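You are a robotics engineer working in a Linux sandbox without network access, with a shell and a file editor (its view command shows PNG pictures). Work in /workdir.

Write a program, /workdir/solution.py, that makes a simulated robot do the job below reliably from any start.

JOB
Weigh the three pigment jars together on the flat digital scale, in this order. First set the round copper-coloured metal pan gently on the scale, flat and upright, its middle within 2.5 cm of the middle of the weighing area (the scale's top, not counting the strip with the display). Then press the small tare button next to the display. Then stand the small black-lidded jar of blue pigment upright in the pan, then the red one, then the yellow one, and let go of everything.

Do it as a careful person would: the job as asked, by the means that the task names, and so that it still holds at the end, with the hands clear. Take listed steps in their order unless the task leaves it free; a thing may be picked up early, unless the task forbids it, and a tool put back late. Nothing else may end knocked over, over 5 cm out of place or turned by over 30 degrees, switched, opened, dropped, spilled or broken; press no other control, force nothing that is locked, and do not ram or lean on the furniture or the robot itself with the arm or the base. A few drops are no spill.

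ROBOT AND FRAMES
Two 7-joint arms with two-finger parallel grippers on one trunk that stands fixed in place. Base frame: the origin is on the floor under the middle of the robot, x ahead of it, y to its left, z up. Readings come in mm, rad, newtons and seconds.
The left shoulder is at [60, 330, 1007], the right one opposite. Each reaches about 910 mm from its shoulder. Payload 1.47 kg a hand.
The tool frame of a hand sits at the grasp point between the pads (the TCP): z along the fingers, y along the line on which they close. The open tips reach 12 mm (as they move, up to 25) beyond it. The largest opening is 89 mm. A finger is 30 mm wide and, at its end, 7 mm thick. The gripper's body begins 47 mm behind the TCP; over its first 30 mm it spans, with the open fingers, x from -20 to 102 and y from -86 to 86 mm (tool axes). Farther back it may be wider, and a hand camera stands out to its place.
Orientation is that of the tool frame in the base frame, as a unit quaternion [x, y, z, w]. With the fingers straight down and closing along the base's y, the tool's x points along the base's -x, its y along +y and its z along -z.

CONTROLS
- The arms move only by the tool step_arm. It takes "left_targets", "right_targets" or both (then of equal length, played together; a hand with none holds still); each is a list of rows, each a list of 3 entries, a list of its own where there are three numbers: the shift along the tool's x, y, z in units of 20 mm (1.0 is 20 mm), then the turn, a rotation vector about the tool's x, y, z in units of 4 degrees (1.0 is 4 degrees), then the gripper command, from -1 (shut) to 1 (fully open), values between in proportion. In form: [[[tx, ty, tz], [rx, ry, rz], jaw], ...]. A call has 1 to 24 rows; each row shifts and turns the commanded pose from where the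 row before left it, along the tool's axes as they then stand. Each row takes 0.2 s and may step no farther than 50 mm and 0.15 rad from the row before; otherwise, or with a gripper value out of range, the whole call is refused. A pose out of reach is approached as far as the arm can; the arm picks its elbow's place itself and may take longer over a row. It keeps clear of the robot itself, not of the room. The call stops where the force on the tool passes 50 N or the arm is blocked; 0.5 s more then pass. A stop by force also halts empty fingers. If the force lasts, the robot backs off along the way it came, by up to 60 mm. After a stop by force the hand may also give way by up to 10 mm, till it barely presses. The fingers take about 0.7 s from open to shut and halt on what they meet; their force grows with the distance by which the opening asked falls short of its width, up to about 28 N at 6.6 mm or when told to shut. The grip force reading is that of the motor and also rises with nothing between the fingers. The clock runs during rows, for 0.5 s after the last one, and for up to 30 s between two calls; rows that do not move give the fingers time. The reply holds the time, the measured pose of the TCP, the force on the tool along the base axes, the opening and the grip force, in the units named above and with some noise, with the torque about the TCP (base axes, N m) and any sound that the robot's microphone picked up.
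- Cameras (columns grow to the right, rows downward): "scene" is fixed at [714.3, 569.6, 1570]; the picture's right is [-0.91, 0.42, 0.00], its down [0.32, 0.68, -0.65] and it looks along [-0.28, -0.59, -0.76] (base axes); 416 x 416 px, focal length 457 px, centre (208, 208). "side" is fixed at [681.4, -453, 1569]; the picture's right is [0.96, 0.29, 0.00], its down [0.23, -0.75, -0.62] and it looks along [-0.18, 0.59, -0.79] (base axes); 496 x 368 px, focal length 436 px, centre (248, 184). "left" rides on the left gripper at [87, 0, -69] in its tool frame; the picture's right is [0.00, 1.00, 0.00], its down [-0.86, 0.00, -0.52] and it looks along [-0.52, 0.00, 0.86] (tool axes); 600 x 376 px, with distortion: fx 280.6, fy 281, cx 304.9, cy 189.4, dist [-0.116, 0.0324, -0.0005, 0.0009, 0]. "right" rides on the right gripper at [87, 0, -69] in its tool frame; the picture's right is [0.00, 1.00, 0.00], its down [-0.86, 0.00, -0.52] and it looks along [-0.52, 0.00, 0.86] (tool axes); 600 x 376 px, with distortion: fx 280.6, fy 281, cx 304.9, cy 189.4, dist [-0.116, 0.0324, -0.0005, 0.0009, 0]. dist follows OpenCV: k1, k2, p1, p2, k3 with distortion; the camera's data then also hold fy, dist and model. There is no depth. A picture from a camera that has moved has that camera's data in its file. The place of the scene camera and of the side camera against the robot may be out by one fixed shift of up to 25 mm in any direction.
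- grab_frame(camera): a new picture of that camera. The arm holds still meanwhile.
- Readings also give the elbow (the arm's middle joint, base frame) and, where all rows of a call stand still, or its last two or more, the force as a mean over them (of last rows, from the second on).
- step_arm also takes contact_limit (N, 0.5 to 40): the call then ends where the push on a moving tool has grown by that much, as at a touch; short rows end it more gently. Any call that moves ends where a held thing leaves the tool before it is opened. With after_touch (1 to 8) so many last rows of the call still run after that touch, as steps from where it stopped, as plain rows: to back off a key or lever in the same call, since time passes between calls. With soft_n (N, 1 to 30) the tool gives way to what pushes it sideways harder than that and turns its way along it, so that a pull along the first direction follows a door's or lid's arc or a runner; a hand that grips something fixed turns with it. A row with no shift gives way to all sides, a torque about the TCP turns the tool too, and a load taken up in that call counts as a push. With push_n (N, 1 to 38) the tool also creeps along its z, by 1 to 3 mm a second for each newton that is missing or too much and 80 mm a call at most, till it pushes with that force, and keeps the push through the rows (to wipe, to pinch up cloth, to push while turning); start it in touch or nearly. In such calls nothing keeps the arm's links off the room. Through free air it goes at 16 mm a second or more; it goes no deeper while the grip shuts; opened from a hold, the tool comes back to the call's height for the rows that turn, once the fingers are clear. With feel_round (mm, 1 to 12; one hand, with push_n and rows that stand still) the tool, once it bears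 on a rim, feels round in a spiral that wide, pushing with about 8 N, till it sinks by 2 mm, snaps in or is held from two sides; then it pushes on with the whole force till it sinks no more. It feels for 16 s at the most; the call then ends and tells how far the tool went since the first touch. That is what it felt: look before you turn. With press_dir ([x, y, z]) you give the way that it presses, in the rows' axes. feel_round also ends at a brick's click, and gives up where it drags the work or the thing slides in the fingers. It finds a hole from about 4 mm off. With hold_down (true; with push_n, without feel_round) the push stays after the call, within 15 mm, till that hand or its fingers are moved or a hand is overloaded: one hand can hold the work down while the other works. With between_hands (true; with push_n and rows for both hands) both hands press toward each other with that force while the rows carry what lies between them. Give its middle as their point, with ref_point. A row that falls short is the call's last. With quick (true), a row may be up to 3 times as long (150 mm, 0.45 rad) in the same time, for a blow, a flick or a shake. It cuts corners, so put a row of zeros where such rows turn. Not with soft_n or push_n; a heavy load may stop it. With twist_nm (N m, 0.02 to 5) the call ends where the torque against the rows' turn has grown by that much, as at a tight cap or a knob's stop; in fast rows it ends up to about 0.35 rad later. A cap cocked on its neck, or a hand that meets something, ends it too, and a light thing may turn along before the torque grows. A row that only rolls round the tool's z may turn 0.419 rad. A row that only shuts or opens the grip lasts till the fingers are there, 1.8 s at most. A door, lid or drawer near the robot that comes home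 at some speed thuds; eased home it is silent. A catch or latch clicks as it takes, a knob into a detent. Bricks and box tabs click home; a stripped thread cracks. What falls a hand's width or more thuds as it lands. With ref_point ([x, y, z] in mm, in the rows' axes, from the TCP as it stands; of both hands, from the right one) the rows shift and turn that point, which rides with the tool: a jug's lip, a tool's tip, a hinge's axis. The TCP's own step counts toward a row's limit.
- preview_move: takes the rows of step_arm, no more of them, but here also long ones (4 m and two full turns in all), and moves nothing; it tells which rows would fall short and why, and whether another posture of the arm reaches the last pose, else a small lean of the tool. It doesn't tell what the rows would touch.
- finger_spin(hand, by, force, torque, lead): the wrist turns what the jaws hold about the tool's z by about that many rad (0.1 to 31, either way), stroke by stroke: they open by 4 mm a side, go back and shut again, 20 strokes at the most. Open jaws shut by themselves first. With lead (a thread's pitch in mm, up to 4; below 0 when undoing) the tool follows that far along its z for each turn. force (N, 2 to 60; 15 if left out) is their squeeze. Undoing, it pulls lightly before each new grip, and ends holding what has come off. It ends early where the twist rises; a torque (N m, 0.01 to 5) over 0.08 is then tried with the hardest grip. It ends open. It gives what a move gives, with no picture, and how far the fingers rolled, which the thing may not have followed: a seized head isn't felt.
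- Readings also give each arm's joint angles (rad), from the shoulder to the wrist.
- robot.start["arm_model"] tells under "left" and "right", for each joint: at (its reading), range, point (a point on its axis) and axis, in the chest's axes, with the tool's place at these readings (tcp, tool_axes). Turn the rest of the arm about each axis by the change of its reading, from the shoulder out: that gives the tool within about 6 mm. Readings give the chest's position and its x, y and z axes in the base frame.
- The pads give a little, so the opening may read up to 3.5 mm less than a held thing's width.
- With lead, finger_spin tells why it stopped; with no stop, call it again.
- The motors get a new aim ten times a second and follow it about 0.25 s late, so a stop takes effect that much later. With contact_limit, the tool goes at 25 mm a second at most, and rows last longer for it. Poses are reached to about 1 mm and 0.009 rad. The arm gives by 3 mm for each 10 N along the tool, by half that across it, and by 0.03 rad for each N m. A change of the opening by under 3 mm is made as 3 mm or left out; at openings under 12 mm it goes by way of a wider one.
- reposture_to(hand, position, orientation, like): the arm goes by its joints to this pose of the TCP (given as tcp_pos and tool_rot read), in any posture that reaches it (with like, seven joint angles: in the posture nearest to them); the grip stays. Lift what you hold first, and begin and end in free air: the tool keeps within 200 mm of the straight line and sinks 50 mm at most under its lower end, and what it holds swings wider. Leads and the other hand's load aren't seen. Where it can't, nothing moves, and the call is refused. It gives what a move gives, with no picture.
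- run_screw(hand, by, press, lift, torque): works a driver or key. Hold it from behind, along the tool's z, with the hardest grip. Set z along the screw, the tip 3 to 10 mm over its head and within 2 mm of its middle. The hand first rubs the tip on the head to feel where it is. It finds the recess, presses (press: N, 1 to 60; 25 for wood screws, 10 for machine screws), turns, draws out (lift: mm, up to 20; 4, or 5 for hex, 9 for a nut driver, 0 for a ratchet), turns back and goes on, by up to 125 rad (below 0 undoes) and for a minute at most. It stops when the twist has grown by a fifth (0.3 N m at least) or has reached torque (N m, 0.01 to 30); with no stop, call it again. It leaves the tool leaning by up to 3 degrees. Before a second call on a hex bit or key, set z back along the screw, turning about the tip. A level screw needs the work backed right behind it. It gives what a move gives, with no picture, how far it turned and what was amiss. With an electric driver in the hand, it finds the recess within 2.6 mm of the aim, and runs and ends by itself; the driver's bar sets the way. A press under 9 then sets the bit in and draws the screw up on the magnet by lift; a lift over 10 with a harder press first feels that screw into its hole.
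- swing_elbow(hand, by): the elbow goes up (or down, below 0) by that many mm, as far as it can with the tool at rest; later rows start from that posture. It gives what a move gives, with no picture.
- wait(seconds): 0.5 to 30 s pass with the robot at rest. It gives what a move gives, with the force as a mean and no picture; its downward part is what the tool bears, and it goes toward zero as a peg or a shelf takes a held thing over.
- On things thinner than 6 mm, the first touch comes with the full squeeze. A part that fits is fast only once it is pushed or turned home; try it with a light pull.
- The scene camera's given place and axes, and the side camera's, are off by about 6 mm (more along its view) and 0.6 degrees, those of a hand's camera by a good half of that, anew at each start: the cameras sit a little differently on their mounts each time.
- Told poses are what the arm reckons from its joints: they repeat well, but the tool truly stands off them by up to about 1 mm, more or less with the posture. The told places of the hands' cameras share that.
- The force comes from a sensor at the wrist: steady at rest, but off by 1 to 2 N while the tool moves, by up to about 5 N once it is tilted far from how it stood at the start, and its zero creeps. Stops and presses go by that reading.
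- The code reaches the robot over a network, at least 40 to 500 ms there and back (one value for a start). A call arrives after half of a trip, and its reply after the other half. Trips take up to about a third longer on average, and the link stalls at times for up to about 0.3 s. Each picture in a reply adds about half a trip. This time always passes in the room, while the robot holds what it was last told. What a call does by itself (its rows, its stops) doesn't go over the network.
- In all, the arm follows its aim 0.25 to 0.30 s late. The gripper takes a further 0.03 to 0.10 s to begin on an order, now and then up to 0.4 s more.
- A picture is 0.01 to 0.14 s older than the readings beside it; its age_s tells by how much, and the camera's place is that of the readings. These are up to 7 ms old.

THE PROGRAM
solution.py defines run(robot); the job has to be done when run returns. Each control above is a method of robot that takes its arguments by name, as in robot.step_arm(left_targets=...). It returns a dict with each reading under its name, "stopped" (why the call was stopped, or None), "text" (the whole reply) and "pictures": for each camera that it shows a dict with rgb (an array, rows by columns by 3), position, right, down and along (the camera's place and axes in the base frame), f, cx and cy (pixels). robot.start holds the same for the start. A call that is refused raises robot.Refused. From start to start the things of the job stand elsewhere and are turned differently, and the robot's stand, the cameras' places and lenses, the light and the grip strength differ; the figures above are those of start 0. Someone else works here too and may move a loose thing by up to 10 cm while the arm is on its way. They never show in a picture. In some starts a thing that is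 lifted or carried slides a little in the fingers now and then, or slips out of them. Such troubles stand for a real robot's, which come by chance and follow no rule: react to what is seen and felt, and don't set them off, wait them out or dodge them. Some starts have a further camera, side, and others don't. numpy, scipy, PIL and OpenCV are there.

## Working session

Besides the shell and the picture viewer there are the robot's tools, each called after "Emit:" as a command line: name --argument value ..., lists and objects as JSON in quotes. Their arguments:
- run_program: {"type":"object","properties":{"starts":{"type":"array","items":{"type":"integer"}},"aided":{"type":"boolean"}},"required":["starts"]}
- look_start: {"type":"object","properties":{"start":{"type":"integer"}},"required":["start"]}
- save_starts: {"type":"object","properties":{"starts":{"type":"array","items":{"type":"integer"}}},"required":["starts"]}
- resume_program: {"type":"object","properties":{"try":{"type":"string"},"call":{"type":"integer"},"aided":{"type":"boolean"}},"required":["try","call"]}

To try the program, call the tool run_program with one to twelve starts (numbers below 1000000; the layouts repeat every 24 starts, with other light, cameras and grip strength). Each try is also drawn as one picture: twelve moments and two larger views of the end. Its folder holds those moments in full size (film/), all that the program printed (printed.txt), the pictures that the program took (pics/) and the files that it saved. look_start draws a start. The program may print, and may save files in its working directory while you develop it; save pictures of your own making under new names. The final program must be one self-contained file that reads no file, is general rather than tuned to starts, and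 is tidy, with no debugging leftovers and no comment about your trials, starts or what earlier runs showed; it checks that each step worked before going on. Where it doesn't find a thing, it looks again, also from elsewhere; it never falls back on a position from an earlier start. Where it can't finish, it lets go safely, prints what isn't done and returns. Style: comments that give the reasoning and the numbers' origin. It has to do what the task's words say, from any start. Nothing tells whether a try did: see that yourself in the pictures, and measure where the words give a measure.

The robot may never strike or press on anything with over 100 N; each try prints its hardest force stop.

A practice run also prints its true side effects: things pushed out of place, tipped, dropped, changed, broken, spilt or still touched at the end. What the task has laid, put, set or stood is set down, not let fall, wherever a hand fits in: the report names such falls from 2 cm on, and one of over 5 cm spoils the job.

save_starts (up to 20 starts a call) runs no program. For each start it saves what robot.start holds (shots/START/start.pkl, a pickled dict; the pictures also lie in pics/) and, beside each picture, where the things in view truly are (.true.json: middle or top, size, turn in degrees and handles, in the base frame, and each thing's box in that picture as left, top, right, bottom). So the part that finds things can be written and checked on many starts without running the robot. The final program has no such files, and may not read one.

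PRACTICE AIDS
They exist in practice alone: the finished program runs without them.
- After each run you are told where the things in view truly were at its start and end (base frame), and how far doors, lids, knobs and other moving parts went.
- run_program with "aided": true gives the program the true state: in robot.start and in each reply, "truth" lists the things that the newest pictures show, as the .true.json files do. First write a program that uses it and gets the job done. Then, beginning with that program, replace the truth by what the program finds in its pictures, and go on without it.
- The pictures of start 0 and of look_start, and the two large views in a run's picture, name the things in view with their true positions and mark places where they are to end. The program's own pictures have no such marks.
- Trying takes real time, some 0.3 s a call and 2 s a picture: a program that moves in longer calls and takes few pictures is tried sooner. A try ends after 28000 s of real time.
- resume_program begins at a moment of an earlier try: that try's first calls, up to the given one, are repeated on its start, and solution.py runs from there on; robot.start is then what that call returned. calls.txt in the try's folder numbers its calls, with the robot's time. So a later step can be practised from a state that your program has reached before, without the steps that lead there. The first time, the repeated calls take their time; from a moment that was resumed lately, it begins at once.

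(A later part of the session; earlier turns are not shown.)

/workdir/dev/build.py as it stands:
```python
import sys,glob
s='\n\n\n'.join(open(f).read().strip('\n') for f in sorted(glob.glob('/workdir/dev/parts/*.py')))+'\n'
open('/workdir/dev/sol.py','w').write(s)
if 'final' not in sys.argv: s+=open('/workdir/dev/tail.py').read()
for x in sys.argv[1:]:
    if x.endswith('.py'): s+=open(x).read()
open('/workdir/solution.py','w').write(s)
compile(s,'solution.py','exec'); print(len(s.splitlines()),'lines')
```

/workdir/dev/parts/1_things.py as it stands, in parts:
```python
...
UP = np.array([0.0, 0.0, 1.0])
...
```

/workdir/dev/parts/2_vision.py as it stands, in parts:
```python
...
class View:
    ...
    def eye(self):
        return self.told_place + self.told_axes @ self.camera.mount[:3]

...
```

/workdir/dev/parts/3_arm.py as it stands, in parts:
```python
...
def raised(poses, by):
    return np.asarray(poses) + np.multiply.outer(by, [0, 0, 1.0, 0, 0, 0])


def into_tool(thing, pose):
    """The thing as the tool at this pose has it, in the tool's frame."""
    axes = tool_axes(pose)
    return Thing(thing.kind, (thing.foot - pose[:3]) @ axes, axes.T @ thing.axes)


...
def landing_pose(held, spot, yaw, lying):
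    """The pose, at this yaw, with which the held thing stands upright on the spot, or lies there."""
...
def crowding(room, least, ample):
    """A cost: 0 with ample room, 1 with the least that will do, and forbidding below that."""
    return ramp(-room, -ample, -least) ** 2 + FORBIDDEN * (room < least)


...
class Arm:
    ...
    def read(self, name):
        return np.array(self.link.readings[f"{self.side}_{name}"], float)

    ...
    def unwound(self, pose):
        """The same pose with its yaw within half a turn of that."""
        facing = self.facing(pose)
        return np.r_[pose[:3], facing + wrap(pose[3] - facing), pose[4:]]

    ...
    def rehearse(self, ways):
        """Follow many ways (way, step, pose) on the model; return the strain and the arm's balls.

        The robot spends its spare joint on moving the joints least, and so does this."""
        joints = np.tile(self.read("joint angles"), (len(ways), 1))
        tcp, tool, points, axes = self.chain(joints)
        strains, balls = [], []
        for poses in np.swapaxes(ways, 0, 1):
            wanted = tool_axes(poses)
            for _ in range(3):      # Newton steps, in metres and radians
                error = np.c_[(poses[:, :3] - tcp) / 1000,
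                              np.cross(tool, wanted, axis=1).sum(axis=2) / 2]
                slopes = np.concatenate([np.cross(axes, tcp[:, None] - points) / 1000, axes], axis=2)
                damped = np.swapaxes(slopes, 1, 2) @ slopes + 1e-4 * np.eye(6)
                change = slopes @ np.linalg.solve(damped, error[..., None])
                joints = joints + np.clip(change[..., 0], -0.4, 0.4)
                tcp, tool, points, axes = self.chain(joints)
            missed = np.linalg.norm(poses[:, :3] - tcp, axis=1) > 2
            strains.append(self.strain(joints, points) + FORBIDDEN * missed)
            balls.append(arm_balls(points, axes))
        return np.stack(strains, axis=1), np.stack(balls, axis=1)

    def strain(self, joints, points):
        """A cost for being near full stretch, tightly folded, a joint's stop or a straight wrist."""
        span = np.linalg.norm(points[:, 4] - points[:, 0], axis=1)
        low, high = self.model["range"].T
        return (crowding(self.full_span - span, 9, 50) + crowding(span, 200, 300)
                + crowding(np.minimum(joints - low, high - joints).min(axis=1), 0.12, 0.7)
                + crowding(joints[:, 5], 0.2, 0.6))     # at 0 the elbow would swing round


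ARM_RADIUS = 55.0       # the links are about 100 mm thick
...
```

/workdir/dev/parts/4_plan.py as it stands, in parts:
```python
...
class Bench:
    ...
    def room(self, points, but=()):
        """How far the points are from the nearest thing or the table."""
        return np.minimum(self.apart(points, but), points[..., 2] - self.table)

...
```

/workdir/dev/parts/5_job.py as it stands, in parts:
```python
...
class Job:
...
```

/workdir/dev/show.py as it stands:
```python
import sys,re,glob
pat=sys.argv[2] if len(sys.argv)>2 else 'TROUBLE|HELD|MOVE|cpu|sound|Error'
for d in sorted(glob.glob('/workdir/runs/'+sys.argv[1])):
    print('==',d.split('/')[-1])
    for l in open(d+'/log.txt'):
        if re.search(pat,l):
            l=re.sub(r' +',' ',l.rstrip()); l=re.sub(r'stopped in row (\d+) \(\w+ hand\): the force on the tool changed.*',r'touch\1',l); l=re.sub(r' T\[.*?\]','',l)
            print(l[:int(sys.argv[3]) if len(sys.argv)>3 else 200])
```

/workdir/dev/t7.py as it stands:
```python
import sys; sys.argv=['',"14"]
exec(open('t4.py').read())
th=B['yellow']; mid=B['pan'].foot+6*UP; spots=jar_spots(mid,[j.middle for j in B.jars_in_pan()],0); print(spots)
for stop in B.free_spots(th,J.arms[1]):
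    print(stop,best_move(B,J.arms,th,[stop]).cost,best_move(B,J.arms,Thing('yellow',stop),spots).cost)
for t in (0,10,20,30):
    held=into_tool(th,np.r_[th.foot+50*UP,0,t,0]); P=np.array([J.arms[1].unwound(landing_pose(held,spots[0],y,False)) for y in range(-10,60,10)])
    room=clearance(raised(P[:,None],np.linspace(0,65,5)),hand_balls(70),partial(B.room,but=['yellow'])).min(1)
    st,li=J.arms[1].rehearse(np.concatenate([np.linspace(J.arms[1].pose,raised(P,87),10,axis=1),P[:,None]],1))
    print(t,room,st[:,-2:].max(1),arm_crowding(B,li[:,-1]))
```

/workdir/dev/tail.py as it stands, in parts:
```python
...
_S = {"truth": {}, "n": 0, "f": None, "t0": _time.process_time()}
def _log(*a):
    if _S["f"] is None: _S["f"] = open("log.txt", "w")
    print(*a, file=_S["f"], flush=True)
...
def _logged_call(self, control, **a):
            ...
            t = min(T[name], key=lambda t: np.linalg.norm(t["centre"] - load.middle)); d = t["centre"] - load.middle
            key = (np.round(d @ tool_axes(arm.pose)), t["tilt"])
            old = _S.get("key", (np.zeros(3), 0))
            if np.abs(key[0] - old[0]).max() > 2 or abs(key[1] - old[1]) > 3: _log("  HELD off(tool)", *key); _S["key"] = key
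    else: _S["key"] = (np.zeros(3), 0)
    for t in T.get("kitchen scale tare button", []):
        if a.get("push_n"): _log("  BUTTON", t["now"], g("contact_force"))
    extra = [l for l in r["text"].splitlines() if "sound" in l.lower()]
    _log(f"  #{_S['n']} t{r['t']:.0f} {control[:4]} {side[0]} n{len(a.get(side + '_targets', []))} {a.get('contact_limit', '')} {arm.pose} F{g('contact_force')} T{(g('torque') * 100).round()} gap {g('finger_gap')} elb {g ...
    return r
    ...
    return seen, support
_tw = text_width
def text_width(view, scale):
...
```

```bash
cd /workdir/dev; cat >> t7.py <<'E'
A=J.arms[1]; print(A.pose,A.full_span,A.shoulder); np.set_printoptions(precision=2)
st0=A.strain
def st(j,p): print(j[0],np.linalg.norm(p[0,4]-p[0,0]).round()); return st0(j,p)
A.strain=st
held=into_tool(th,np.r_[th.foot+50*UP,0,20,0]); P=np.array([A.unwound(landing_pose(held,spots[0],20,False))]); print(P)
A.rehearse(np.concatenate([np.linspace(A.pose,raised(P,87),10,axis=1),P[:,None]],1))
E
python3 t7.py | tail -14
```

```text
30 [-12.  -6.   0.   1.  -5. -12. -12.] [1001. 1001. 1001. 1001.    1.    1.    1.] [0. 0. 0. 0. 0. 0. 0.]
[ 427. -277. 1021.  180.   -0.   -0.] 648.8977867474443 [  60. -330. 1007.]
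[[ 750.6  -139.39  854.     20.     20.      0.  ]]
[ 1.51 -0.87 -0.98  2.2  -0.68  1.54 -2.37] 406.0
[ 1.61 -0.7  -1.13  2.08 -0.6   1.45 -2.15] 434.0
[ 1.77 -0.55 -1.35  1.97 -0.48  1.37 -1.94] 461.0
[ 2.   -0.46 -1.62  1.86 -0.36  1.31 -1.73] 486.0
[ 2.23 -0.47 -1.85  1.76 -0.32  1.26 -1.46] 507.0
[ 2.39 -0.52 -2.    1.67 -0.31  1.19 -1.17] 523.0
[ 2.52 -0.57 -2.12  1.61 -0.32  1.1  -0.86] 535.0
[ 2.65 -0.61 -2.24  1.54 -0.35  0.99 -0.54] 547.0
[ 2.8  -0.65 -2.37  1.46 -0.4   0.91 -0.2 ] 560.0
[ 2.98 -0.72 -2.53  1.33 -0.48  0.87  0.16] 581.0
[ 3.   -0.82 -2.59  1.42 -0.55  0.69  0.21] 567.0
```

```bash
cd /workdir/dev; python3 - <<'E'
p='parts/3_arm.py'; s=open(p).read()
s=s.replace('''                damped = np.swapaxes(slopes, 1, 2) @ slopes + 1e-4 * np.eye(6)
                change = slopes @ np.linalg.solve(damped, error[..., None])
''','''                willing = slopes * np.clip(self.leeway(joints) / 0.6, 0.05, 1)[..., None] ** 2
                damped = np.swapaxes(slopes, 1, 2) @ willing + 1e-5 * np.eye(6)
                change = willing @ np.linalg.solve(damped, error[..., None])
''')
s=s.replace('''    def strain(self, joints, points):''','''    def leeway(self, joints):
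        low, high = self.model["range"].T
        return np.minimum(joints - low, high - joints)

    def strain(self, joints, points):''')
s=s.replace('''        low, high = self.model["range"].T
        return (crowding''','''        return (crowding''').replace("crowding(np.minimum(joints - low, high - joints).min(axis=1), 0.12, 0.7)","crowding(self.leeway(joints).min(axis=1), 0.06, 0.5)")
s=s.replace("The robot spends its spare joint on moving the joints least, and so does this.","The robot spends its spare joint on moving the joints least, those near a stop above all.")
open(p,'w').write(s)
p='tail.py'; s=open(p).read()
s=s.replace('''elb {g('elbow')[2]:.0f} q6 {g('joint angles')[5]:.2f}"''','''q{g('joint angles')}"''')
s=s.replace('''_tw = text_width''','''_bw = best_way
def best_way(bench, arm, goal, pace):
    w = _bw(bench, arm, goal, pace); st, li = arm.rehearse(w[None]); _S["elbow"] = li[0, -1, 2]
    _log(f" WAY n{len(w)} strain {st.max():.2f} armroom {bench.room(li).min() - ARM_RADIUS:.0f} zmax {w[:, 2].max():.0f}"); return w
_travel = Job.travel
def _logged_travel(self, arm, goal):
    _travel(self, arm, goal); _log(f" ELBOW err {np.linalg.norm(arm.read('elbow') - _S['elbow']):.0f} z {arm.read('elbow')[2]:.0f} dz {arm.read('elbow')[2] - _S['elbow'][2]:.0f}")
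Job.travel = _logged_travel
_tw = text_width''')
open(p,'w').write(s)
E
python3 build.py; python3 t4.py 14 5 21 0
```

```text
1533 lines
14 p R 0.8 y40>-10 t0 | b R 1.5 y90>80 t10 | r L 2.4 y-80>-40 t20 | y(relay [504.  17.]) L 3.5 y-40>-40 t0 | y R 2.2 y-0>20 t20 |2
5 p R 0.5 y20>-0 t0 | b R 1.9 y60>20 t30 | r L 3.5 y-40>-40 t30 | y(relay [558.  50.]) L 1.7 y-30>-30 t0 | y R 0.9 y70>70 t0 |4
21 p R 0.4 y0>-0 t0 | b R 1.6 y60>20 t20 | r(relay [468. -19.]) L 3.3 y-40>20 t30 | r R 0.6 y80>80 t0 | y L 1.6 y-40>-40 t20 |3
0 p R 0.5 y0>-10 t0 | b L 1.7 y-70>-40 t20 | r R 1.4 y-10>20 t20 | y(relay [522. 104.]) L 2.7 y-110>-110 t0 | y R 1.2 y80>80 t10 |3
```

Emit:
run_program --starts '[4,7,8,10,14,21,22,23]' --aided true

```text
start 4: the program ran to its end; ended at 258 s after 126 calls; force stops 0; side effects: none; picture: runs/010_start4/film.png
truly, at the start (base frame, mm): warmer pan middle [364.0, -225.0, 810.0], turned 106.0 degrees; kitchen scale pan top [668.0, -224.0, 798.0], turned -90.0 degrees; kitchen scale tare button middle [564.0, -279.0, 799.0], slid to -0.0 (shut 0.0, open 2.0); pigment jar middle [456.0, -16.0, 816.0], turned 71.0 degrees; warmer pan top [364.0, -225.0, 786.0], turned 106.0 degrees; pigment jar middle [660.0, -61.0, 816.0], turned 121.0 degrees; pigment jar middle [700.0, 187.0, 816.0], turned -66.0 degrees; flat brush middle [359.0, 106.0, 892.0], turned -69.0 degrees; round brush middle [368.0, 115.0, 887.0], turned -68.0 degrees; flat brush middle [346.0, 111.0, 878.0], turned -71.0 degrees; brush tin middle [350.0, 131.0, 842.0], turned 90.0 degrees; mixing bowl middle [450.0, -494.0, 806.0], turned 90.0 degrees; kitchen scale middle [650.0, -224.0, 789.0], turned -90.0 degrees; paint tube middle [681.0, -564.0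, 792.0], turned -177.0 degrees; paint tube middle [686.0, -634.0, 792.0], turned 177.0 degrees
truly, at the end (base frame, mm): warmer pan middle [666.0, -228.0, 828.0], turned 85.0 degrees; kitchen scale pan top [668.0, -224.0, 798.0], turned -90.0 degrees; kitchen scale tare button middle [564.0, -279.0, 799.0], slid to -0.0 (shut 0.0, open 2.0); pigment jar middle [706.0, -224.0, 840.0], turned 84.0 degrees; warmer pan top [666.0, -228.0, 804.0], turned 85.0 degrees; pigment jar middle [650.0, -265.0, 840.0], turned 135.0 degrees; pigment jar middle [641.0, -197.0, 840.0], turned -66.0 degrees; mixing bowl middle [450.0, -494.0, 806.0], turned 90.0 degrees; round brush middle [368.0, 115.0, 887.0], turned -68.0 degrees; paint tube middle [681.0, -564.0, 792.0], turned -177.0 degrees
truly, parts that move: kitchen scale tare button slides from 0 (shut) to 2 (open) mm: -0 at the start, -0 to 2 on the way, -0 at the end
All done.

start 7: the program ran to its end; ended at 254 s after 114 calls; force stops 0; side effects: none; picture: runs/010_start7/film.png
truly, at the start (base frame, mm): warmer pan middle [408.0, 1.0, 810.0], turned -67.0 degrees; kitchen scale pan top [668.0, 34.0, 798.0], turned -90.0 degrees; kitchen scale tare button middle [564.0, -21.0, 799.0], slid to -0.0 (shut 0.0, open 2.0); pigment jar middle [638.0, 171.0, 816.0], turned -6.0 degrees; warmer pan top [408.0, 1.0, 786.0], turned -67.0 degrees; pigment jar middle [552.0, 310.0, 816.0], turned 114.0 degrees; pigment jar middle [350.0, 197.0, 816.0], turned -92.0 degrees; flat brush middle [359.0, 364.0, 892.0], turned -69.0 degrees; round brush middle [368.0, 373.0, 887.0], turned -68.0 degrees; flat brush middle [346.0, 369.0, 878.0], turned -71.0 degrees; mixing bowl middle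 [450.0, -236.0, 806.0], turned 90.0 degrees; brush tin middle [350.0, 389.0, 842.0], turned 90.0 degrees; kitchen scale middle [650.0, 34.0, 789.0], turned -90.0 degrees
truly, at the end (base frame, mm): warmer pan middle [669.0, 32.0, 828.0], turned -70.0 degrees; kitchen scale pan top [668.0, 34.0, 798.0], turned -90.0 degrees; kitchen scale tare button middle [564.0, -21.0, 799.0], slid to -0.0 (shut 0.0, open 2.0); pigment jar middle [667.0, 72.0, 840.0], turned -15.0 degrees; warmer pan top [669.0, 32.0, 804.0], turned -70.0 degrees; pigment jar middle [637.0, 9.0, 840.0], turned 114.0 degrees; pigment jar middle [707.0, 13.0, 840.0], turned 139.0 degrees; flat brush middle [359.0, 364.0, 892.0], turned -69.0 degrees; round brush middle [368.0, 373.0, 887.0], turned -68.0 degrees; flat brush middle [346.0, 369.0, 878.0], turned -71.0 degrees; brush tin middle [350.0, 389.0, 842.0], turned 90.0 degrees; mixing bowl middle [450.0, -236.0, 806.0], turned 90.0 degrees; paint tube middle [686.0, -376.0, 792.0], turned 177.0 degrees
truly, parts that move: kitchen scale tare button slides from 0 (shut) to 2 (open) mm: -0 at the start, -0 to 2 on the way, -0 at the end
All done.

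start 8: the program ran to its end; ended at 314 s after 155 calls; force stops 0; side effects: none; picture: runs/010_start8/film.png
truly, at the start (base frame, mm): warmer pan middle [339.0, -174.0, 810.0], turned 168.0 degrees; kitchen scale pan top [668.0, -108.0, 798.0], turned -90.0 degrees; kitchen scale tare button middle [564.0, -163.0, 799.0], slid to -0.0 (shut 0.0, open 2.0); pigment jar middle [636.0, 154.0, 816.0], turned -99.0 degrees; warmer pan top [339.0, -174.0, 786.0], turned 168.0 degrees; pigment jar middle [654.0, 305.0, 816.0], turned -117.0 degrees; pigment jar middle [564.0, 255.0, 816.0], turned -76.0 degrees; flat brush middle [359.0, 222.0, 892.0], turned -69.0 degrees; round brush middle [367.0, 231.0, 887.0], turned -68.0 degrees; flat brush middle [346.0, 227.0, 878.0], turned -71.0 degrees; brush tin middle [350.0, 247.0, 842.0], turned 90.0 degrees; mixing bowl middle [450.0, -378.0, 806.0], turned 90.0 degrees; kitchen scale middle [650.0, -108.0, 789.0], turned -90.0 degrees; paint tube middle [681.0, -448.0, 792.0], turned -177.0 degrees
truly, at the end (base frame, mm): warmer pan middle [666.0, -111.0, 828.0], turned 115.0 degrees; kitchen scale pan top [668.0, -108.0, 798.0], turned -90.0 degrees; kitchen scale tare button middle [564.0, -163.0, 799.0], slid to -0.0 (shut 0.0, open 2.0); pigment jar middle [706.0, -98.0, 840.0], turned -129.0 degrees; warmer pan top [666.0, -111.0, 804.0], turned 115.0 degrees; pigment jar middle [633.0, -83.0, 840.0], turned -55.0 degrees; pigment jar middle [661.0, -151.0, 840.0], turned -75.0 degrees; round brush middle [367.0, 231.0, 887.0], turned -68.0 degrees; flat brush middle [359.0, 222.0, 892.0], turned -69.0 degrees; mixing bowl middle [450.0, -378.0, 806.0], turned 90.0 degrees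; flat brush middle [346.0, 227.0, 878.0], turned -71.0 degrees; brush tin middle [350.0, 247.0, 842.0], turned 90.0 degrees; paint tube middle [681.0, -448.0, 792.0], turned -177.0 degrees; paint tube middle [686.0, -518.0, 792.0], turned 177.0 degrees
truly, parts that move: kitchen scale tare button slides from 0 (shut) to 2 (open) mm: -0 at the start, -0 to 2 on the way, -0 at the end
While setting the pan on the scale: the pan is not where it was expected.
All done.

start 10: the program ran to its end; ended at 337 s after 157 calls; force stops 0; side effects: none; picture: runs/010_start10/film.png
truly, at the start (base frame, mm): warmer pan middle [350.0, -225.0, 810.0], turned 110.0 degrees; kitchen scale pan top [685.0, -250.0, 798.0], turned -90.0 degrees; kitchen scale tare button middle [581.0, -305.0, 799.0], slid to -0.0 (shut 0.0, open 2.0); pigment jar middle [459.0, -28.0, 816.0], turned -156.0 degrees; warmer pan top [350.0, -225.0, 786.0], turned 110.0 degrees; pigment jar middle [738.0, 131.0, 816.0], turned -11.0 degrees; pigment jar middle [605.0, -54.0, 816.0], turned -63.0 degrees; flat brush middle [376.0, 80.0, 892.0], turned -69.0 degrees; round brush middle [385.0, 89.0, 887.0], turned -68.0 degrees; flat brush middle [363.0, 85.0, 878.0], turned -71.0 degrees; brush tin middle [367.0, 105.0, 842.0], turned 90.0 degrees; mixing bowl middle [467.0, -520.0, 806.0], turned 90.0 degrees; kitchen scale middle [667.0, -250.0, 789.0], turned -90.0 degrees
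truly, at the end (base frame, mm): warmer pan middle [685.0, -249.0, 828.0], turned 105.0 degrees; kitchen scale pan top [685.0, -250.0, 798.0], turned -90.0 degrees; kitchen scale tare button middle [581.0, -305.0, 799.0], slid to -0.0 (shut 0.0, open 2.0); pigment jar middle [671.0, -286.0, 840.0], turned -145.0 degrees; warmer pan top [685.0, -249.0, 804.0], turned 105.0 degrees; pigment jar middle [727.0, -243.0, 840.0], turned 170.0 degrees; pigment jar middle [661.0, -218.0, 840.0], turned -64.0 degrees; mixing bowl middle [467.0, -520.0, 806.0], turned 90.0 degrees
truly, parts that move: kitchen scale tare button slides from 0 (shut) to 2 (open) mm: -0 at the start, -0 to 2 on the way, -0 at the end
While standing the blue jar in the pan: the blue jar is not where it was expected.
All done.

start 14: the program ran to its end; ended at 409 s after 201 calls; force stops 0; side effects: none; picture: runs/010_start14/film.png
truly, at the start (base frame, mm): warmer pan middle [337.0, -175.0, 810.0], turned 8.0 degrees; kitchen scale pan top [711.0, -150.0, 798.0], turned -90.0 degrees; kitchen scale tare button middle [607.0, -205.0, 799.0], slid to -0.0 (shut 0.0, open 2.0); pigment jar middle [316.0, 88.0, 816.0], turned 68.0 degrees; warmer pan top [337.0, -175.0, 786.0], turned 8.0 degrees; pigment jar middle [695.0, 19.0, 816.0], turned -47.0 degrees; pigment jar middle [578.0, 236.0, 816.0], turned 180.0 degrees; flat brush middle [402.0, 180.0, 892.0], turned -69.0 degrees; round brush middle [410.0, 189.0, 887.0], turned -68.0 degrees; flat brush middle [389.0, 185.0, 878.0], turned -71.0 degrees; mixing bowl middle [493.0, -420.0, 806.0], turned 90.0 degrees; brush tin middle [393.0, 205.0, 842.0], turned 90.0 degrees; kitchen scale middle [693.0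, -150.0, 789.0], turned -90.0 degrees; paint tube middle [724.0, -490.0, 792.0], turned -177.0 degrees
truly, at the end (base frame, mm): warmer pan middle [714.0, -148.0, 828.0], turned -42.0 degrees; kitchen scale pan top [711.0, -150.0, 798.0], turned -90.0 degrees; kitchen scale tare button middle [607.0, -205.0, 799.0], slid to -0.0 (shut 0.0, open 2.0); pigment jar middle [287.0, 42.0, 816.0], turned 67.0 degrees; warmer pan top [714.0, -148.0, 804.0], turned -42.0 degrees; pigment jar middle [695.0, 19.0, 816.0], turned -47.0 degrees; pigment jar middle [578.0, 236.0, 816.0], turned 180.0 degrees; mixing bowl middle [493.0, -420.0, 806.0], turned 90.0 degrees; round brush middle [410.0, 189.0, 887.0], turned -68.0 degrees; flat brush middle [402.0, 180.0, 892.0], turned -69.0 degrees; flat brush middle [389.0, 185.0, 878.0], turned -71.0 degrees; brush tin middle [393.0, 205.0, 842.0], turned 90.0 degrees
truly, parts that move: kitchen scale tare button slides from 0 (shut) to 2 (open) mm: -0 at the start, -0 to 2 on the way, -0 at the end
While standing the blue jar in the pan: the blue jar is not where it was expected.
While standing the blue jar in the pan: the blue jar is not to be seen.
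While standing the blue jar in the pan: the blue jar is not to be seen.
While standing the blue jar in the pan: the blue jar is not to be seen.
While standing the blue jar in the pan: the blue jar is not to be seen.
While standing the blue jar in the pan: the blue jar is not to be seen.
While standing the blue jar in the pan: the blue jar is not to be seen.
Not done: standing the blue jar in the pan; standing the red jar in the pan; standing the yellow jar in the pan; checking the result.

start 21: the program ran to its end; ended at 425 s after 217 calls; force stops 0; side effects: none; picture: runs/010_start21/film.png
truly, at the start (base frame, mm): warmer pan middle [409.0, -18.0, 810.0], turned 113.0 degrees; kitchen scale pan top [703.0, -150.0, 798.0], turned -90.0 degrees; kitchen scale tare button middle [599.0, -205.0, 799.0], slid to -0.0 (shut 0.0, open 2.0); pigment jar middle [663.0, 121.0, 816.0], turned -78.0 degrees; warmer pan top [409.0, -18.0, 786.0], turned 113.0 degrees; pigment jar middle [815.0, 82.0, 816.0], turned 69.0 degrees; pigment jar middle [746.0, 196.0, 816.0], turned -10.0 degrees; flat brush middle [394.0, 180.0, 892.0], turned -69.0 degrees; round brush middle [402.0, 189.0, 887.0], turned -68.0 degrees; flat brush middle [381.0, 185.0, 878.0], turned -71.0 degrees; brush tin middle [385.0, 205.0, 842.0], turned 90.0 degrees; mixing bowl middle [485.0, -420.0, 806.0], turned 90.0 degrees; kitchen scale middle [685.0, -150.0, 789.0], turned -90.0 degrees
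truly, at the end (base frame, mm): warmer pan middle [704.0, -150.0, 828.0], turned 110.0 degrees; kitchen scale pan top [703.0, -150.0, 798.0], turned -90.0 degrees; kitchen scale tare button middle [599.0, -205.0, 799.0], slid to -0.0 (shut 0.0, open 2.0); pigment jar middle [742.0, -139.0, 840.0], turned -109.0 degrees; warmer pan top [704.0, -150.0, 804.0], turned 110.0 degrees; pigment jar middle [696.0, -187.0, 840.0], turned 121.0 degrees; pigment jar middle [673.0, -121.0, 840.0], turned 1.0 degrees; mixing bowl middle [485.0, -420.0, 806.0], turned 90.0 degrees; round brush middle [402.0, 189.0, 887.0], turned -68.0 degrees; flat brush middle [394.0, 180.0, 892.0], turned -69.0 degrees; flat brush middle [381.0, 185.0, 878.0], turned -71.0 degrees; brush tin middle [385.0, 205.0, 842.0], turned 90.0 degrees
truly, parts that move: kitchen scale tare button slides from 0 (shut) to 2 (open) mm: -0 at the start, -0 to 2 on the way, -0 at the end
While standing the red jar in the pan: the red jar is not to be seen.
While standing the red jar in the pan: no hand can take the red jar where it has to go.
While standing the red jar in the pan: no hand can take the red jar where it has to go.
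While standing the red jar in the pan: no hand can take the red jar where it has to go.
All done.

start 22: the program ran to its end; ended at 321 s after 150 calls; force stops 0; side effects: none; picture: runs/010_start22/film.png
truly, at the start (base frame, mm): warmer pan middle [471.0, -336.0, 810.0], turned -90.0 degrees; kitchen scale pan top [718.0, -290.0, 798.0], turned -90.0 degrees; kitchen scale tare button middle [614.0, -345.0, 799.0], slid to -0.0 (shut 0.0, open 2.0); pigment jar middle [383.0, -93.0, 816.0], turned -48.0 degrees; warmer pan top [471.0, -336.0, 786.0], turned -90.0 degrees; pigment jar middle [643.0, -146.0, 816.0], turned -86.0 degrees; pigment jar middle [527.0, 113.0, 816.0], turned -86.0 degrees; flat brush middle [409.0, 40.0, 892.0], turned -69.0 degrees; round brush middle [418.0, 49.0, 887.0], turned -68.0 degrees; flat brush middle [396.0, 45.0, 878.0], turned -71.0 degrees; brush tin middle [400.0, 65.0, 842.0], turned 90.0 degrees; mixing bowl middle [500.0, -560.0, 806.0], turned 90.0 degrees
truly, at the end (base frame, mm): warmer pan middle [718.0, -292.0, 828.0], turned -85.0 degrees; kitchen scale pan top [718.0, -290.0, 798.0], turned -90.0 degrees; kitchen scale tare button middle [614.0, -345.0, 799.0], slid to -0.0 (shut 0.0, open 2.0); pigment jar middle [759.0, -291.0, 840.0], turned -68.0 degrees; warmer pan top [718.0, -292.0, 804.0], turned -85.0 degrees; pigment jar middle [701.0, -328.0, 840.0], turned -106.0 degrees; pigment jar middle [696.0, -259.0, 840.0], turned -85.0 degrees; mixing bowl middle [500.0, -560.0, 806.0], turned 90.0 degrees
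truly, parts that move: kitchen scale tare button slides from 0 (shut) to 2 (open) mm: -0 at the start, -0 to 2 on the way, -0 at the end
While standing the yellow jar in the pan: the right arm has no free way.
While putting it back: the yellow jar cannot be set down as it is held.
All done.

start 23: the program ran to its end; ended at 277 s after 136 calls; force stops 0; side effects: none; picture: runs/010_start23/film.png
truly, at the start (base frame, mm): warmer pan middle [372.0, -269.0, 810.0], turned 65.0 degrees; kitchen scale pan top [668.0, -238.0, 798.0], turned -90.0 degrees; kitchen scale tare button middle [564.0, -293.0, 799.0], slid to -0.0 (shut 0.0, open 2.0); pigment jar middle [410.0, -71.0, 816.0], turned -50.0 degrees; warmer pan top [372.0, -269.0, 786.0], turned 65.0 degrees; pigment jar middle [782.0, -3.0, 816.0], turned -161.0 degrees; pigment jar middle [687.0, 99.0, 816.0], turned -78.0 degrees; flat brush middle [359.0, 92.0, 892.0], turned -69.0 degrees; round brush middle [368.0, 101.0, 887.0], turned -68.0 degrees; brush tin middle [350.0, 117.0, 842.0], turned 90.0 degrees; mixing bowl middle [450.0, -508.0, 806.0], turned 90.0 degrees; kitchen scale middle [650.0, -238.0, 789.0], turned -90.0 degrees
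truly, at the end (base frame, mm): warmer pan middle [669.0, -242.0, 828.0], turned 63.0 degrees; kitchen scale pan top [668.0, -238.0, 798.0], turned -90.0 degrees; kitchen scale tare button middle [564.0, -293.0, 799.0], slid to -0.0 (shut 0.0, open 2.0); pigment jar middle [709.0, -237.0, 840.0], turned -20.0 degrees; warmer pan top [669.0, -242.0, 804.0], turned 63.0 degrees; pigment jar middle [655.0, -280.0, 840.0], turned -122.0 degrees; pigment jar middle [644.0, -211.0, 840.0], turned -8.0 degrees; mixing bowl middle [450.0, -508.0, 806.0], turned 90.0 degrees
truly, parts that move: kitchen scale tare button slides from 0 (shut) to 2 (open) mm: -0 at the start, -0 to 2 on the way, -0 at the end
While setting the pan on the scale: the pan is not where it was expected.
All done.
```

```bash
cd /workdir/dev; python3 show.py '010_*' 'TROUBLE|HELD off.*[0-9][0-9]\.|cpu|sound|Error|BUTTON' 150
```

```text
== 010_start10
 BUTTON 2.0 [-3.8 -0.8 8.7]
 TROUBLE the blue jar is not where it was expected
cpu 16
== 010_start14
 BUTTON 2.0 [-3.3 -0.7 7.8]
 TROUBLE the blue jar is not where it was expected
 TROUBLE the blue jar is not to be seen
 TROUBLE the blue jar is not to be seen
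 TROUBLE the blue jar is not to be seen
 TROUBLE the blue jar is not to be seen
 TROUBLE the blue jar is not to be seen
 TROUBLE the blue jar is not to be seen
cpu 31
== 010_start21
 BUTTON 2.0 [-4. -1. 9.2]
 TROUBLE the red jar is not to be seen
 TROUBLE no hand can take the red jar where it has to go
 TROUBLE no hand can take the red jar where it has to go
 TROUBLE no hand can take the red jar where it has to go
cpu 29
== 010_start22
 BUTTON 2.0 [-4.1 -0.6 8.6]
 TROUBLE the right arm has no free way
 TROUBLE the yellow jar cannot be set down as it is held
cpu 17
== 010_start23
 TROUBLE the pan is not where it was expected
 BUTTON 2.0 [-3.6 0.2 8.8]
cpu 14
== 010_start4
 BUTTON 2.0 [-1.7 0.1 7.8]
cpu 12
== 010_start7
 BUTTON 2.0 [-2.7 -1.7 7.2]
cpu 9
== 010_start8
 TROUBLE the pan is not where it was expected
 BUTTON 2.0 [-3.4 -1. 8.4]
cpu 16
```

```bash
cd /workdir/dev; python3 show.py '010_start21' 'TROUBLE|TRUTH|MOVE|STOCK|^   red|FIT red' 130; python3 show.py '010_start14' 'TROUBLE|TRUTH|MOVE|STOCK|^   blue|FIT blue' 130 | head -12;  python3 show.py '010_start22' '.' 170 | awk '/MOVE yellow/{f=1} f' | head -24; python3 show.py '010_start[82]*' 'FIT pan.*sup 0.[0-4]|TRUTH warm' 150; python3 show.py '010_*' 'ELBOW' | awk '/ELBOW/{print $3}' | sort -n | awk '{a[NR]=$1} END{print "elbow err median",a[int(NR/2)],"p90",a[int(NR*.9)],"max",a[NR]}'
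```

```text
== 010_start21
 STOCK #24 table 779.7 brushes 3
 MOVE pan cost 0.41 right grasp [ 408.4 -102. 821.7 -0. 0. 8. ] spot [ 702.3 -149.4 797.7]
 TRUTH warmer pan [704.0, -150.0, 828.0] 0
 MOVE blue cost 1.45 right grasp [662.2 121.6 829.7 50. 20. 0. ] spot [ 743.4 -140.1 803.7]
 TRUTH pigment jar [742.0, -139.0, 840.0] 0
 TROUBLE the red jar is not to be seen
 STOCK #92 table 779.7 brushes 5
 red [814. 83.3 779.7] lean 0 err [-1. 1.3 -0.3] tilt 0
 MOVE red cost 1000.00 None grasp None spot None
 TROUBLE no hand can take the red jar where it has to go
 STOCK #112 table 779.7 brushes 7
 red [814.1 83. 779.7] lean 0 err [-0.9 1. -0.3] tilt 0
 MOVE red cost 1000.00 None grasp None spot None
 TROUBLE no hand can take the red jar where it has to go
 STOCK #132 table 779.7 brushes 6
 red [814.5 83.1 779.7] lean 0 err [-0.5 1.1 -0.3] tilt 0
 MOVE red cost 1000.00 None grasp None spot None
 TROUBLE no hand can take the red jar where it has to go
 STOCK #152 table 779.7 brushes 6
 red [813.8 82.7 779.7] lean 0 err [-1.2 0.7 -0.3] tilt 0
 MOVE red cost 3.46 left grasp [813.8 82.7 829.7 -30. 30. 0. ] spot [468. -19. 779.7]
 FIT red n2 #156 sup 0.84 at [814.6 81.8 779.7] shift [ 0.8 -0.9 0. ] lean 0.0 err [-0.4 -0.2 -0.3] tilt 0
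 FIT red n2 #158 sup 0.82 at [813.8 81.6 779.7] shift [-0.8 -0.2 0. ] lean 0.0 err [-1.2 -0.4 -0.3] tilt 0
 TRUTH pigment jar [470.0, -19.0, 816.0] 0
 FIT red n2 #170 sup 0.70 at [468.8 -19.9 779.7] shift [ 0.8 -0.9 0. ] lean 0.0 err [-1.2 -0.9 -0.3] tilt 0
 MOVE red cost 0.65 right grasp [468.8 -19.9 829.7 80. 0. 0. ] spot [ 692.3 -189.3 803.7]
 FIT red n2 #175 sup 0.88 at [469.5 -19.9 779.7] shift [ 0.7 -0. 0. ] lean 0.0 err [-0.5 -0.9 -0.3] tilt 0
 FIT red n2 #177 sup 0.73 at [469.6 -20.7 779.7] shift [ 0.1 -0.8 0. ] lean 0.0 err [-0.4 -1.7 -0.3] tilt 0
 TRUTH pigment jar [696.0, -187.0, 840.0] 0
 FIT red n2 #190 sup 0.84 at [ 695.8 -187.4 803.7] shift [1.9 1.3 0. ] lean 0.0 err [-0.2 -0.4 -0.3] tilt 0
 MOVE yellow cost 1.71 left grasp [745.4 196.6 829.7 -50. 20. 0. ] spot [ 674.7 -120.3 803.7]
 TRUTH pigment jar [673.0, -121.0, 840.0] 0
 FIT red n2 #215 sup 0.71 at [ 695.4 -185.1 803.7] shift [-0.4 2.2 0. ] lean 0.0 err [-0.6 1.9 -0.3] tilt 0
== 010_start14
 STOCK #24 table 779.0 brushes 3
 blue [315.9 89.2 779. ] lean 0 err [-0.1 1.2 -1. ] tilt 0
 MOVE pan cost 0.51 right grasp [ 391. -239.7 821. 40. 0. 8. ] spot [ 711.5 -149.5 797. ]
 TRUTH warmer pan [714.0, -148.0, 828.0] 0
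 MOVE blue cost 1.34 right grasp [315.9 89.2 829. 90. 10. 0. ] spot [ 706.4 -189.3 803. ]
 FIT blue n2 #56 sup 0.89 at [316.7 89. 779. ] shift [ 0.8 -0.2 0. ] lean 0.0 err [ 0.7 1. -1. ] tilt 0
 TRUTH pigment jar [287.0, 42.0, 816.0] 0
 FIT blue n2 #59 sup 0.11 at [316.9 96.2 779. ] shift [0.2 7.2 0. ] lean 0.0 err [29.9 54.2 -1. ] tilt 0
 TROUBLE the blue jar is not where it was expected
 STOCK #81 table 779.0 brushes 6
 TROUBLE the blue jar is not to be seen
 MOVE yellow cost 3.21 right grasp [526.2 114.3 830.3 120. 10. 0. ] spot [ 695.6 -255.6 804.3]
 #90 t192 step r n2 [ 698.7 -327. 918.8 60. -0.2 -0.3] F[-0.7 0. 0.2] gap 88.3 q[-2.5 -0.9 2.1 1.3 0.7 1.4 -1.4]
 WAY n16 strain 0.41 armroom 138 zmax 1067
 #91 t198 step r n24 [ 542. 76. 1016.1 114.5 9.1 -0.2] F[-0.7 -0.3 0.1] gap 88.3 q[-2. -0.7 2.3 1.2 0.7 1.5 -1.6]
 #92 t199 step r n3 [ 526.2 114. 1038.9 120.3 10.1 -0. ] F[-0.8 -0.1 0.3] gap 88.3 q[-2. -0.8 2.3 0.9 0.7 1.6 -1.6]
 ELBOW err 2 z 1197 dz -1
 FIT yellow n2 #93 sup 0.93 at [524.7 114.2 780.3] shift [-1.5 -0.1 0. ] lean 0.0 err [-2.3 1.2 0.3] tilt 0
 #94 t205 step r n24 8 [526.1 113.4 929.8 119.7 10.2 -0. ] F[-0.7 0. 0.2] gap 88.3 q[-1.9 -0.8 2.3 1.3 0.7 1.3 -1.7]
 #95 t210 step r n21 8 [524.2 113.6 830.1 120.2 9.7 -0. ] F[-0.6 -0.1 0.6] gap 88.3 q[-1.9 -0.9 2.4 1.4 0.8 1.1 -1.8]
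 FIT yellow n2 #96 sup 0.73 at [525.7 114. 780.3] shift [ 0.9 -0.2 0. ] lean 0.0 err [-1.3 1. 0.3] tilt 0
 #97 t211 wait r n0 [524.2 113.6 830.3 120.2 9.7 -0. ] F[-0.7 -0.1 0.5] gap 88.3 q[-1.9 -0.9 2.4 1.4 0.8 1.1 -1.8]
 #98 t213 step r n2 [524.4 113.5 830.6 120.1 9.8 0.3] F[-1.1 -0.1 0.8] gap 55.7 q[-1.9 -0.9 2.4 1.4 0.8 1.2 -1.8]
 #99 t215 step r n6 [524.2 113. 852.2 120.1 9.7 0.4] F[-0.6 0. -1.4] gap 55.7 q[-1.9 -0.8 2.4 1.4 0.8 1.2 -1.8]
 #100 t216 wait r n0 [524.2 113. 851.9 120.1 9.7 0.4] F[-0.6 0.1 -1.5] gap 55.7 q[-1.9 -0.8 2.4 1.4 0.8 1.2 -1.8]
 TROUBLE the right arm has no free way
 TROUBLE the yellow jar cannot be set down as it is held
 #101 t219 step r n10 8 [524.5 113.6 830.4 120.1 9.7 0.2] F[-0.7 -0.4 0.7] gap 55.7 q[-1.9 -0.9 2.4 1.4 0.8 1.2 -1.8] touch7
 #102 t220 step r n2 [524.5 113.6 830.4 120.1 9.7 0.2] F[-0.6 -0.3 0.4] gap 70.1 q[-1.9 -0.9 2.4 1.4 0.8 1.2 -1.8]
 #103 t226 step r n24 [ 469.4 -205.2 1122.1 18.1 9.7 0.4] F[-0.6 -0.1 0.4] gap 70.1 q[-1.8 0.5 2.3 1.9 -0.4 1.4 0.3]
 #104 t229 step r n14 [ 430. -469.3 1150.6 -70.2 10.1 0.1] F[-0.7 0.1 0.5] gap 70.1 q[-2.3 0.5 2.4 1.9 -0.5 1.6 1.3]
 #105 t232 step l n14 [ 573.9 190.1 1090.1 -14.9 -0. 0. ] F[-0.1 0. 0.3] gap 89.0 q[-0.1 0.2 0.4 1.4 -0.1 1.5 0.1]
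 #107 t235 step l n6 [ 654.1 211.7 1120.5 -14.7 30. 0.1] F[-0.4 -0.7 -1.1] gap 89.0 q[-0.2 0. 0.4 1.8 0. 0.8 -0.1]
 #109 t238 step l n9 [ 373.7 239.9 1149.7 -14.6 30.1 -0.3] F[-0.6 -0.9 -0.6] gap 89.0 q[-0.1 -0.9 0.2 2.4 0.3 1.1 -0.2]
 #111 t241 step l n13 [ 455. 271. 1139.9 65.1 19.9 -0. ] F[-0.6 0.2 1. ] gap 89.0 q[-0.9 -0.6 0.9 1.9 0.1 1.5 1.1]
== 010_start21
 TRUTH warmer pan [704.0, -150.0, 828.0] 0
== 010_start22
 TRUTH warmer pan [718.0, -292.0, 828.0] 0
== 010_start23
 TRUTH warmer pan [432.0, -331.0, 810.0] 0
 FIT pan n2 #27 sup 0.24 at [ 376.9 -272.1 778.8] shift [ 5.6 -1.5 0. ] lean 0.0 err [-55.1 58.9 -1.2] tilt 0
 TRUTH warmer pan [669.0, -242.0, 828.0] 0
== 010_start8
 TRUTH warmer pan [331.0, -224.0, 810.0] 0
 FIT pan n2 #27 sup 0.09 at [ 344.6 -181.6 779.3] shift [ 5.2 -7.8 0. ] lean 0.0 err [13.6 42.4 -0.7] tilt 0
 TRUTH warmer pan [666.0, -111.0, 828.0] 0
elbow err median 2 p90 5 max 35
```

```bash
cd /workdir; ls; ls dev dev/parts runs 2>/dev/null | head -100; wc -l dev/parts/*
```

```text
dev
pics
runs
shots
solution.py
start0
dev:
a.png
b.png
build.py
cal0.py
cal005.pkl
common.py
explib.py
kin.py
lay.py
m_left0.png
m_left1.png
m_right0.png
m_right1.png
m_scene0.png
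m_scene1.png
mont.py
parts
rec.py
shape.py
show.py
sol.py
t1.py
t2.py
t3.py
t4.py
t5.py
t6.py
t7.py
tail.py

dev/parts:
1_things.py
2_vision.py
3_arm.py
4_plan.py
5_job.py

runs:
003_start0
004_start22
004_start5
004_start6
004_start7
005_start0
005_start1
005_start10
005_start2
005_start22
005_start3
005_start4
005_start5
005_start6
005_start7
005_start8
005_start9
006_start0
007_start0
008_start0
009_start1
009_start2
009_start3
009_start4
009_start5
009_start6
010_start10
010_start14
010_start21
010_start22
010_start23
010_start4
010_start7
010_start8
  184 dev/parts/1_things.py
  423 dev/parts/2_vision.py
  264 dev/parts/3_arm.py
  267 dev/parts/4_plan.py
  300 dev/parts/5_job.py
 1438 total
```

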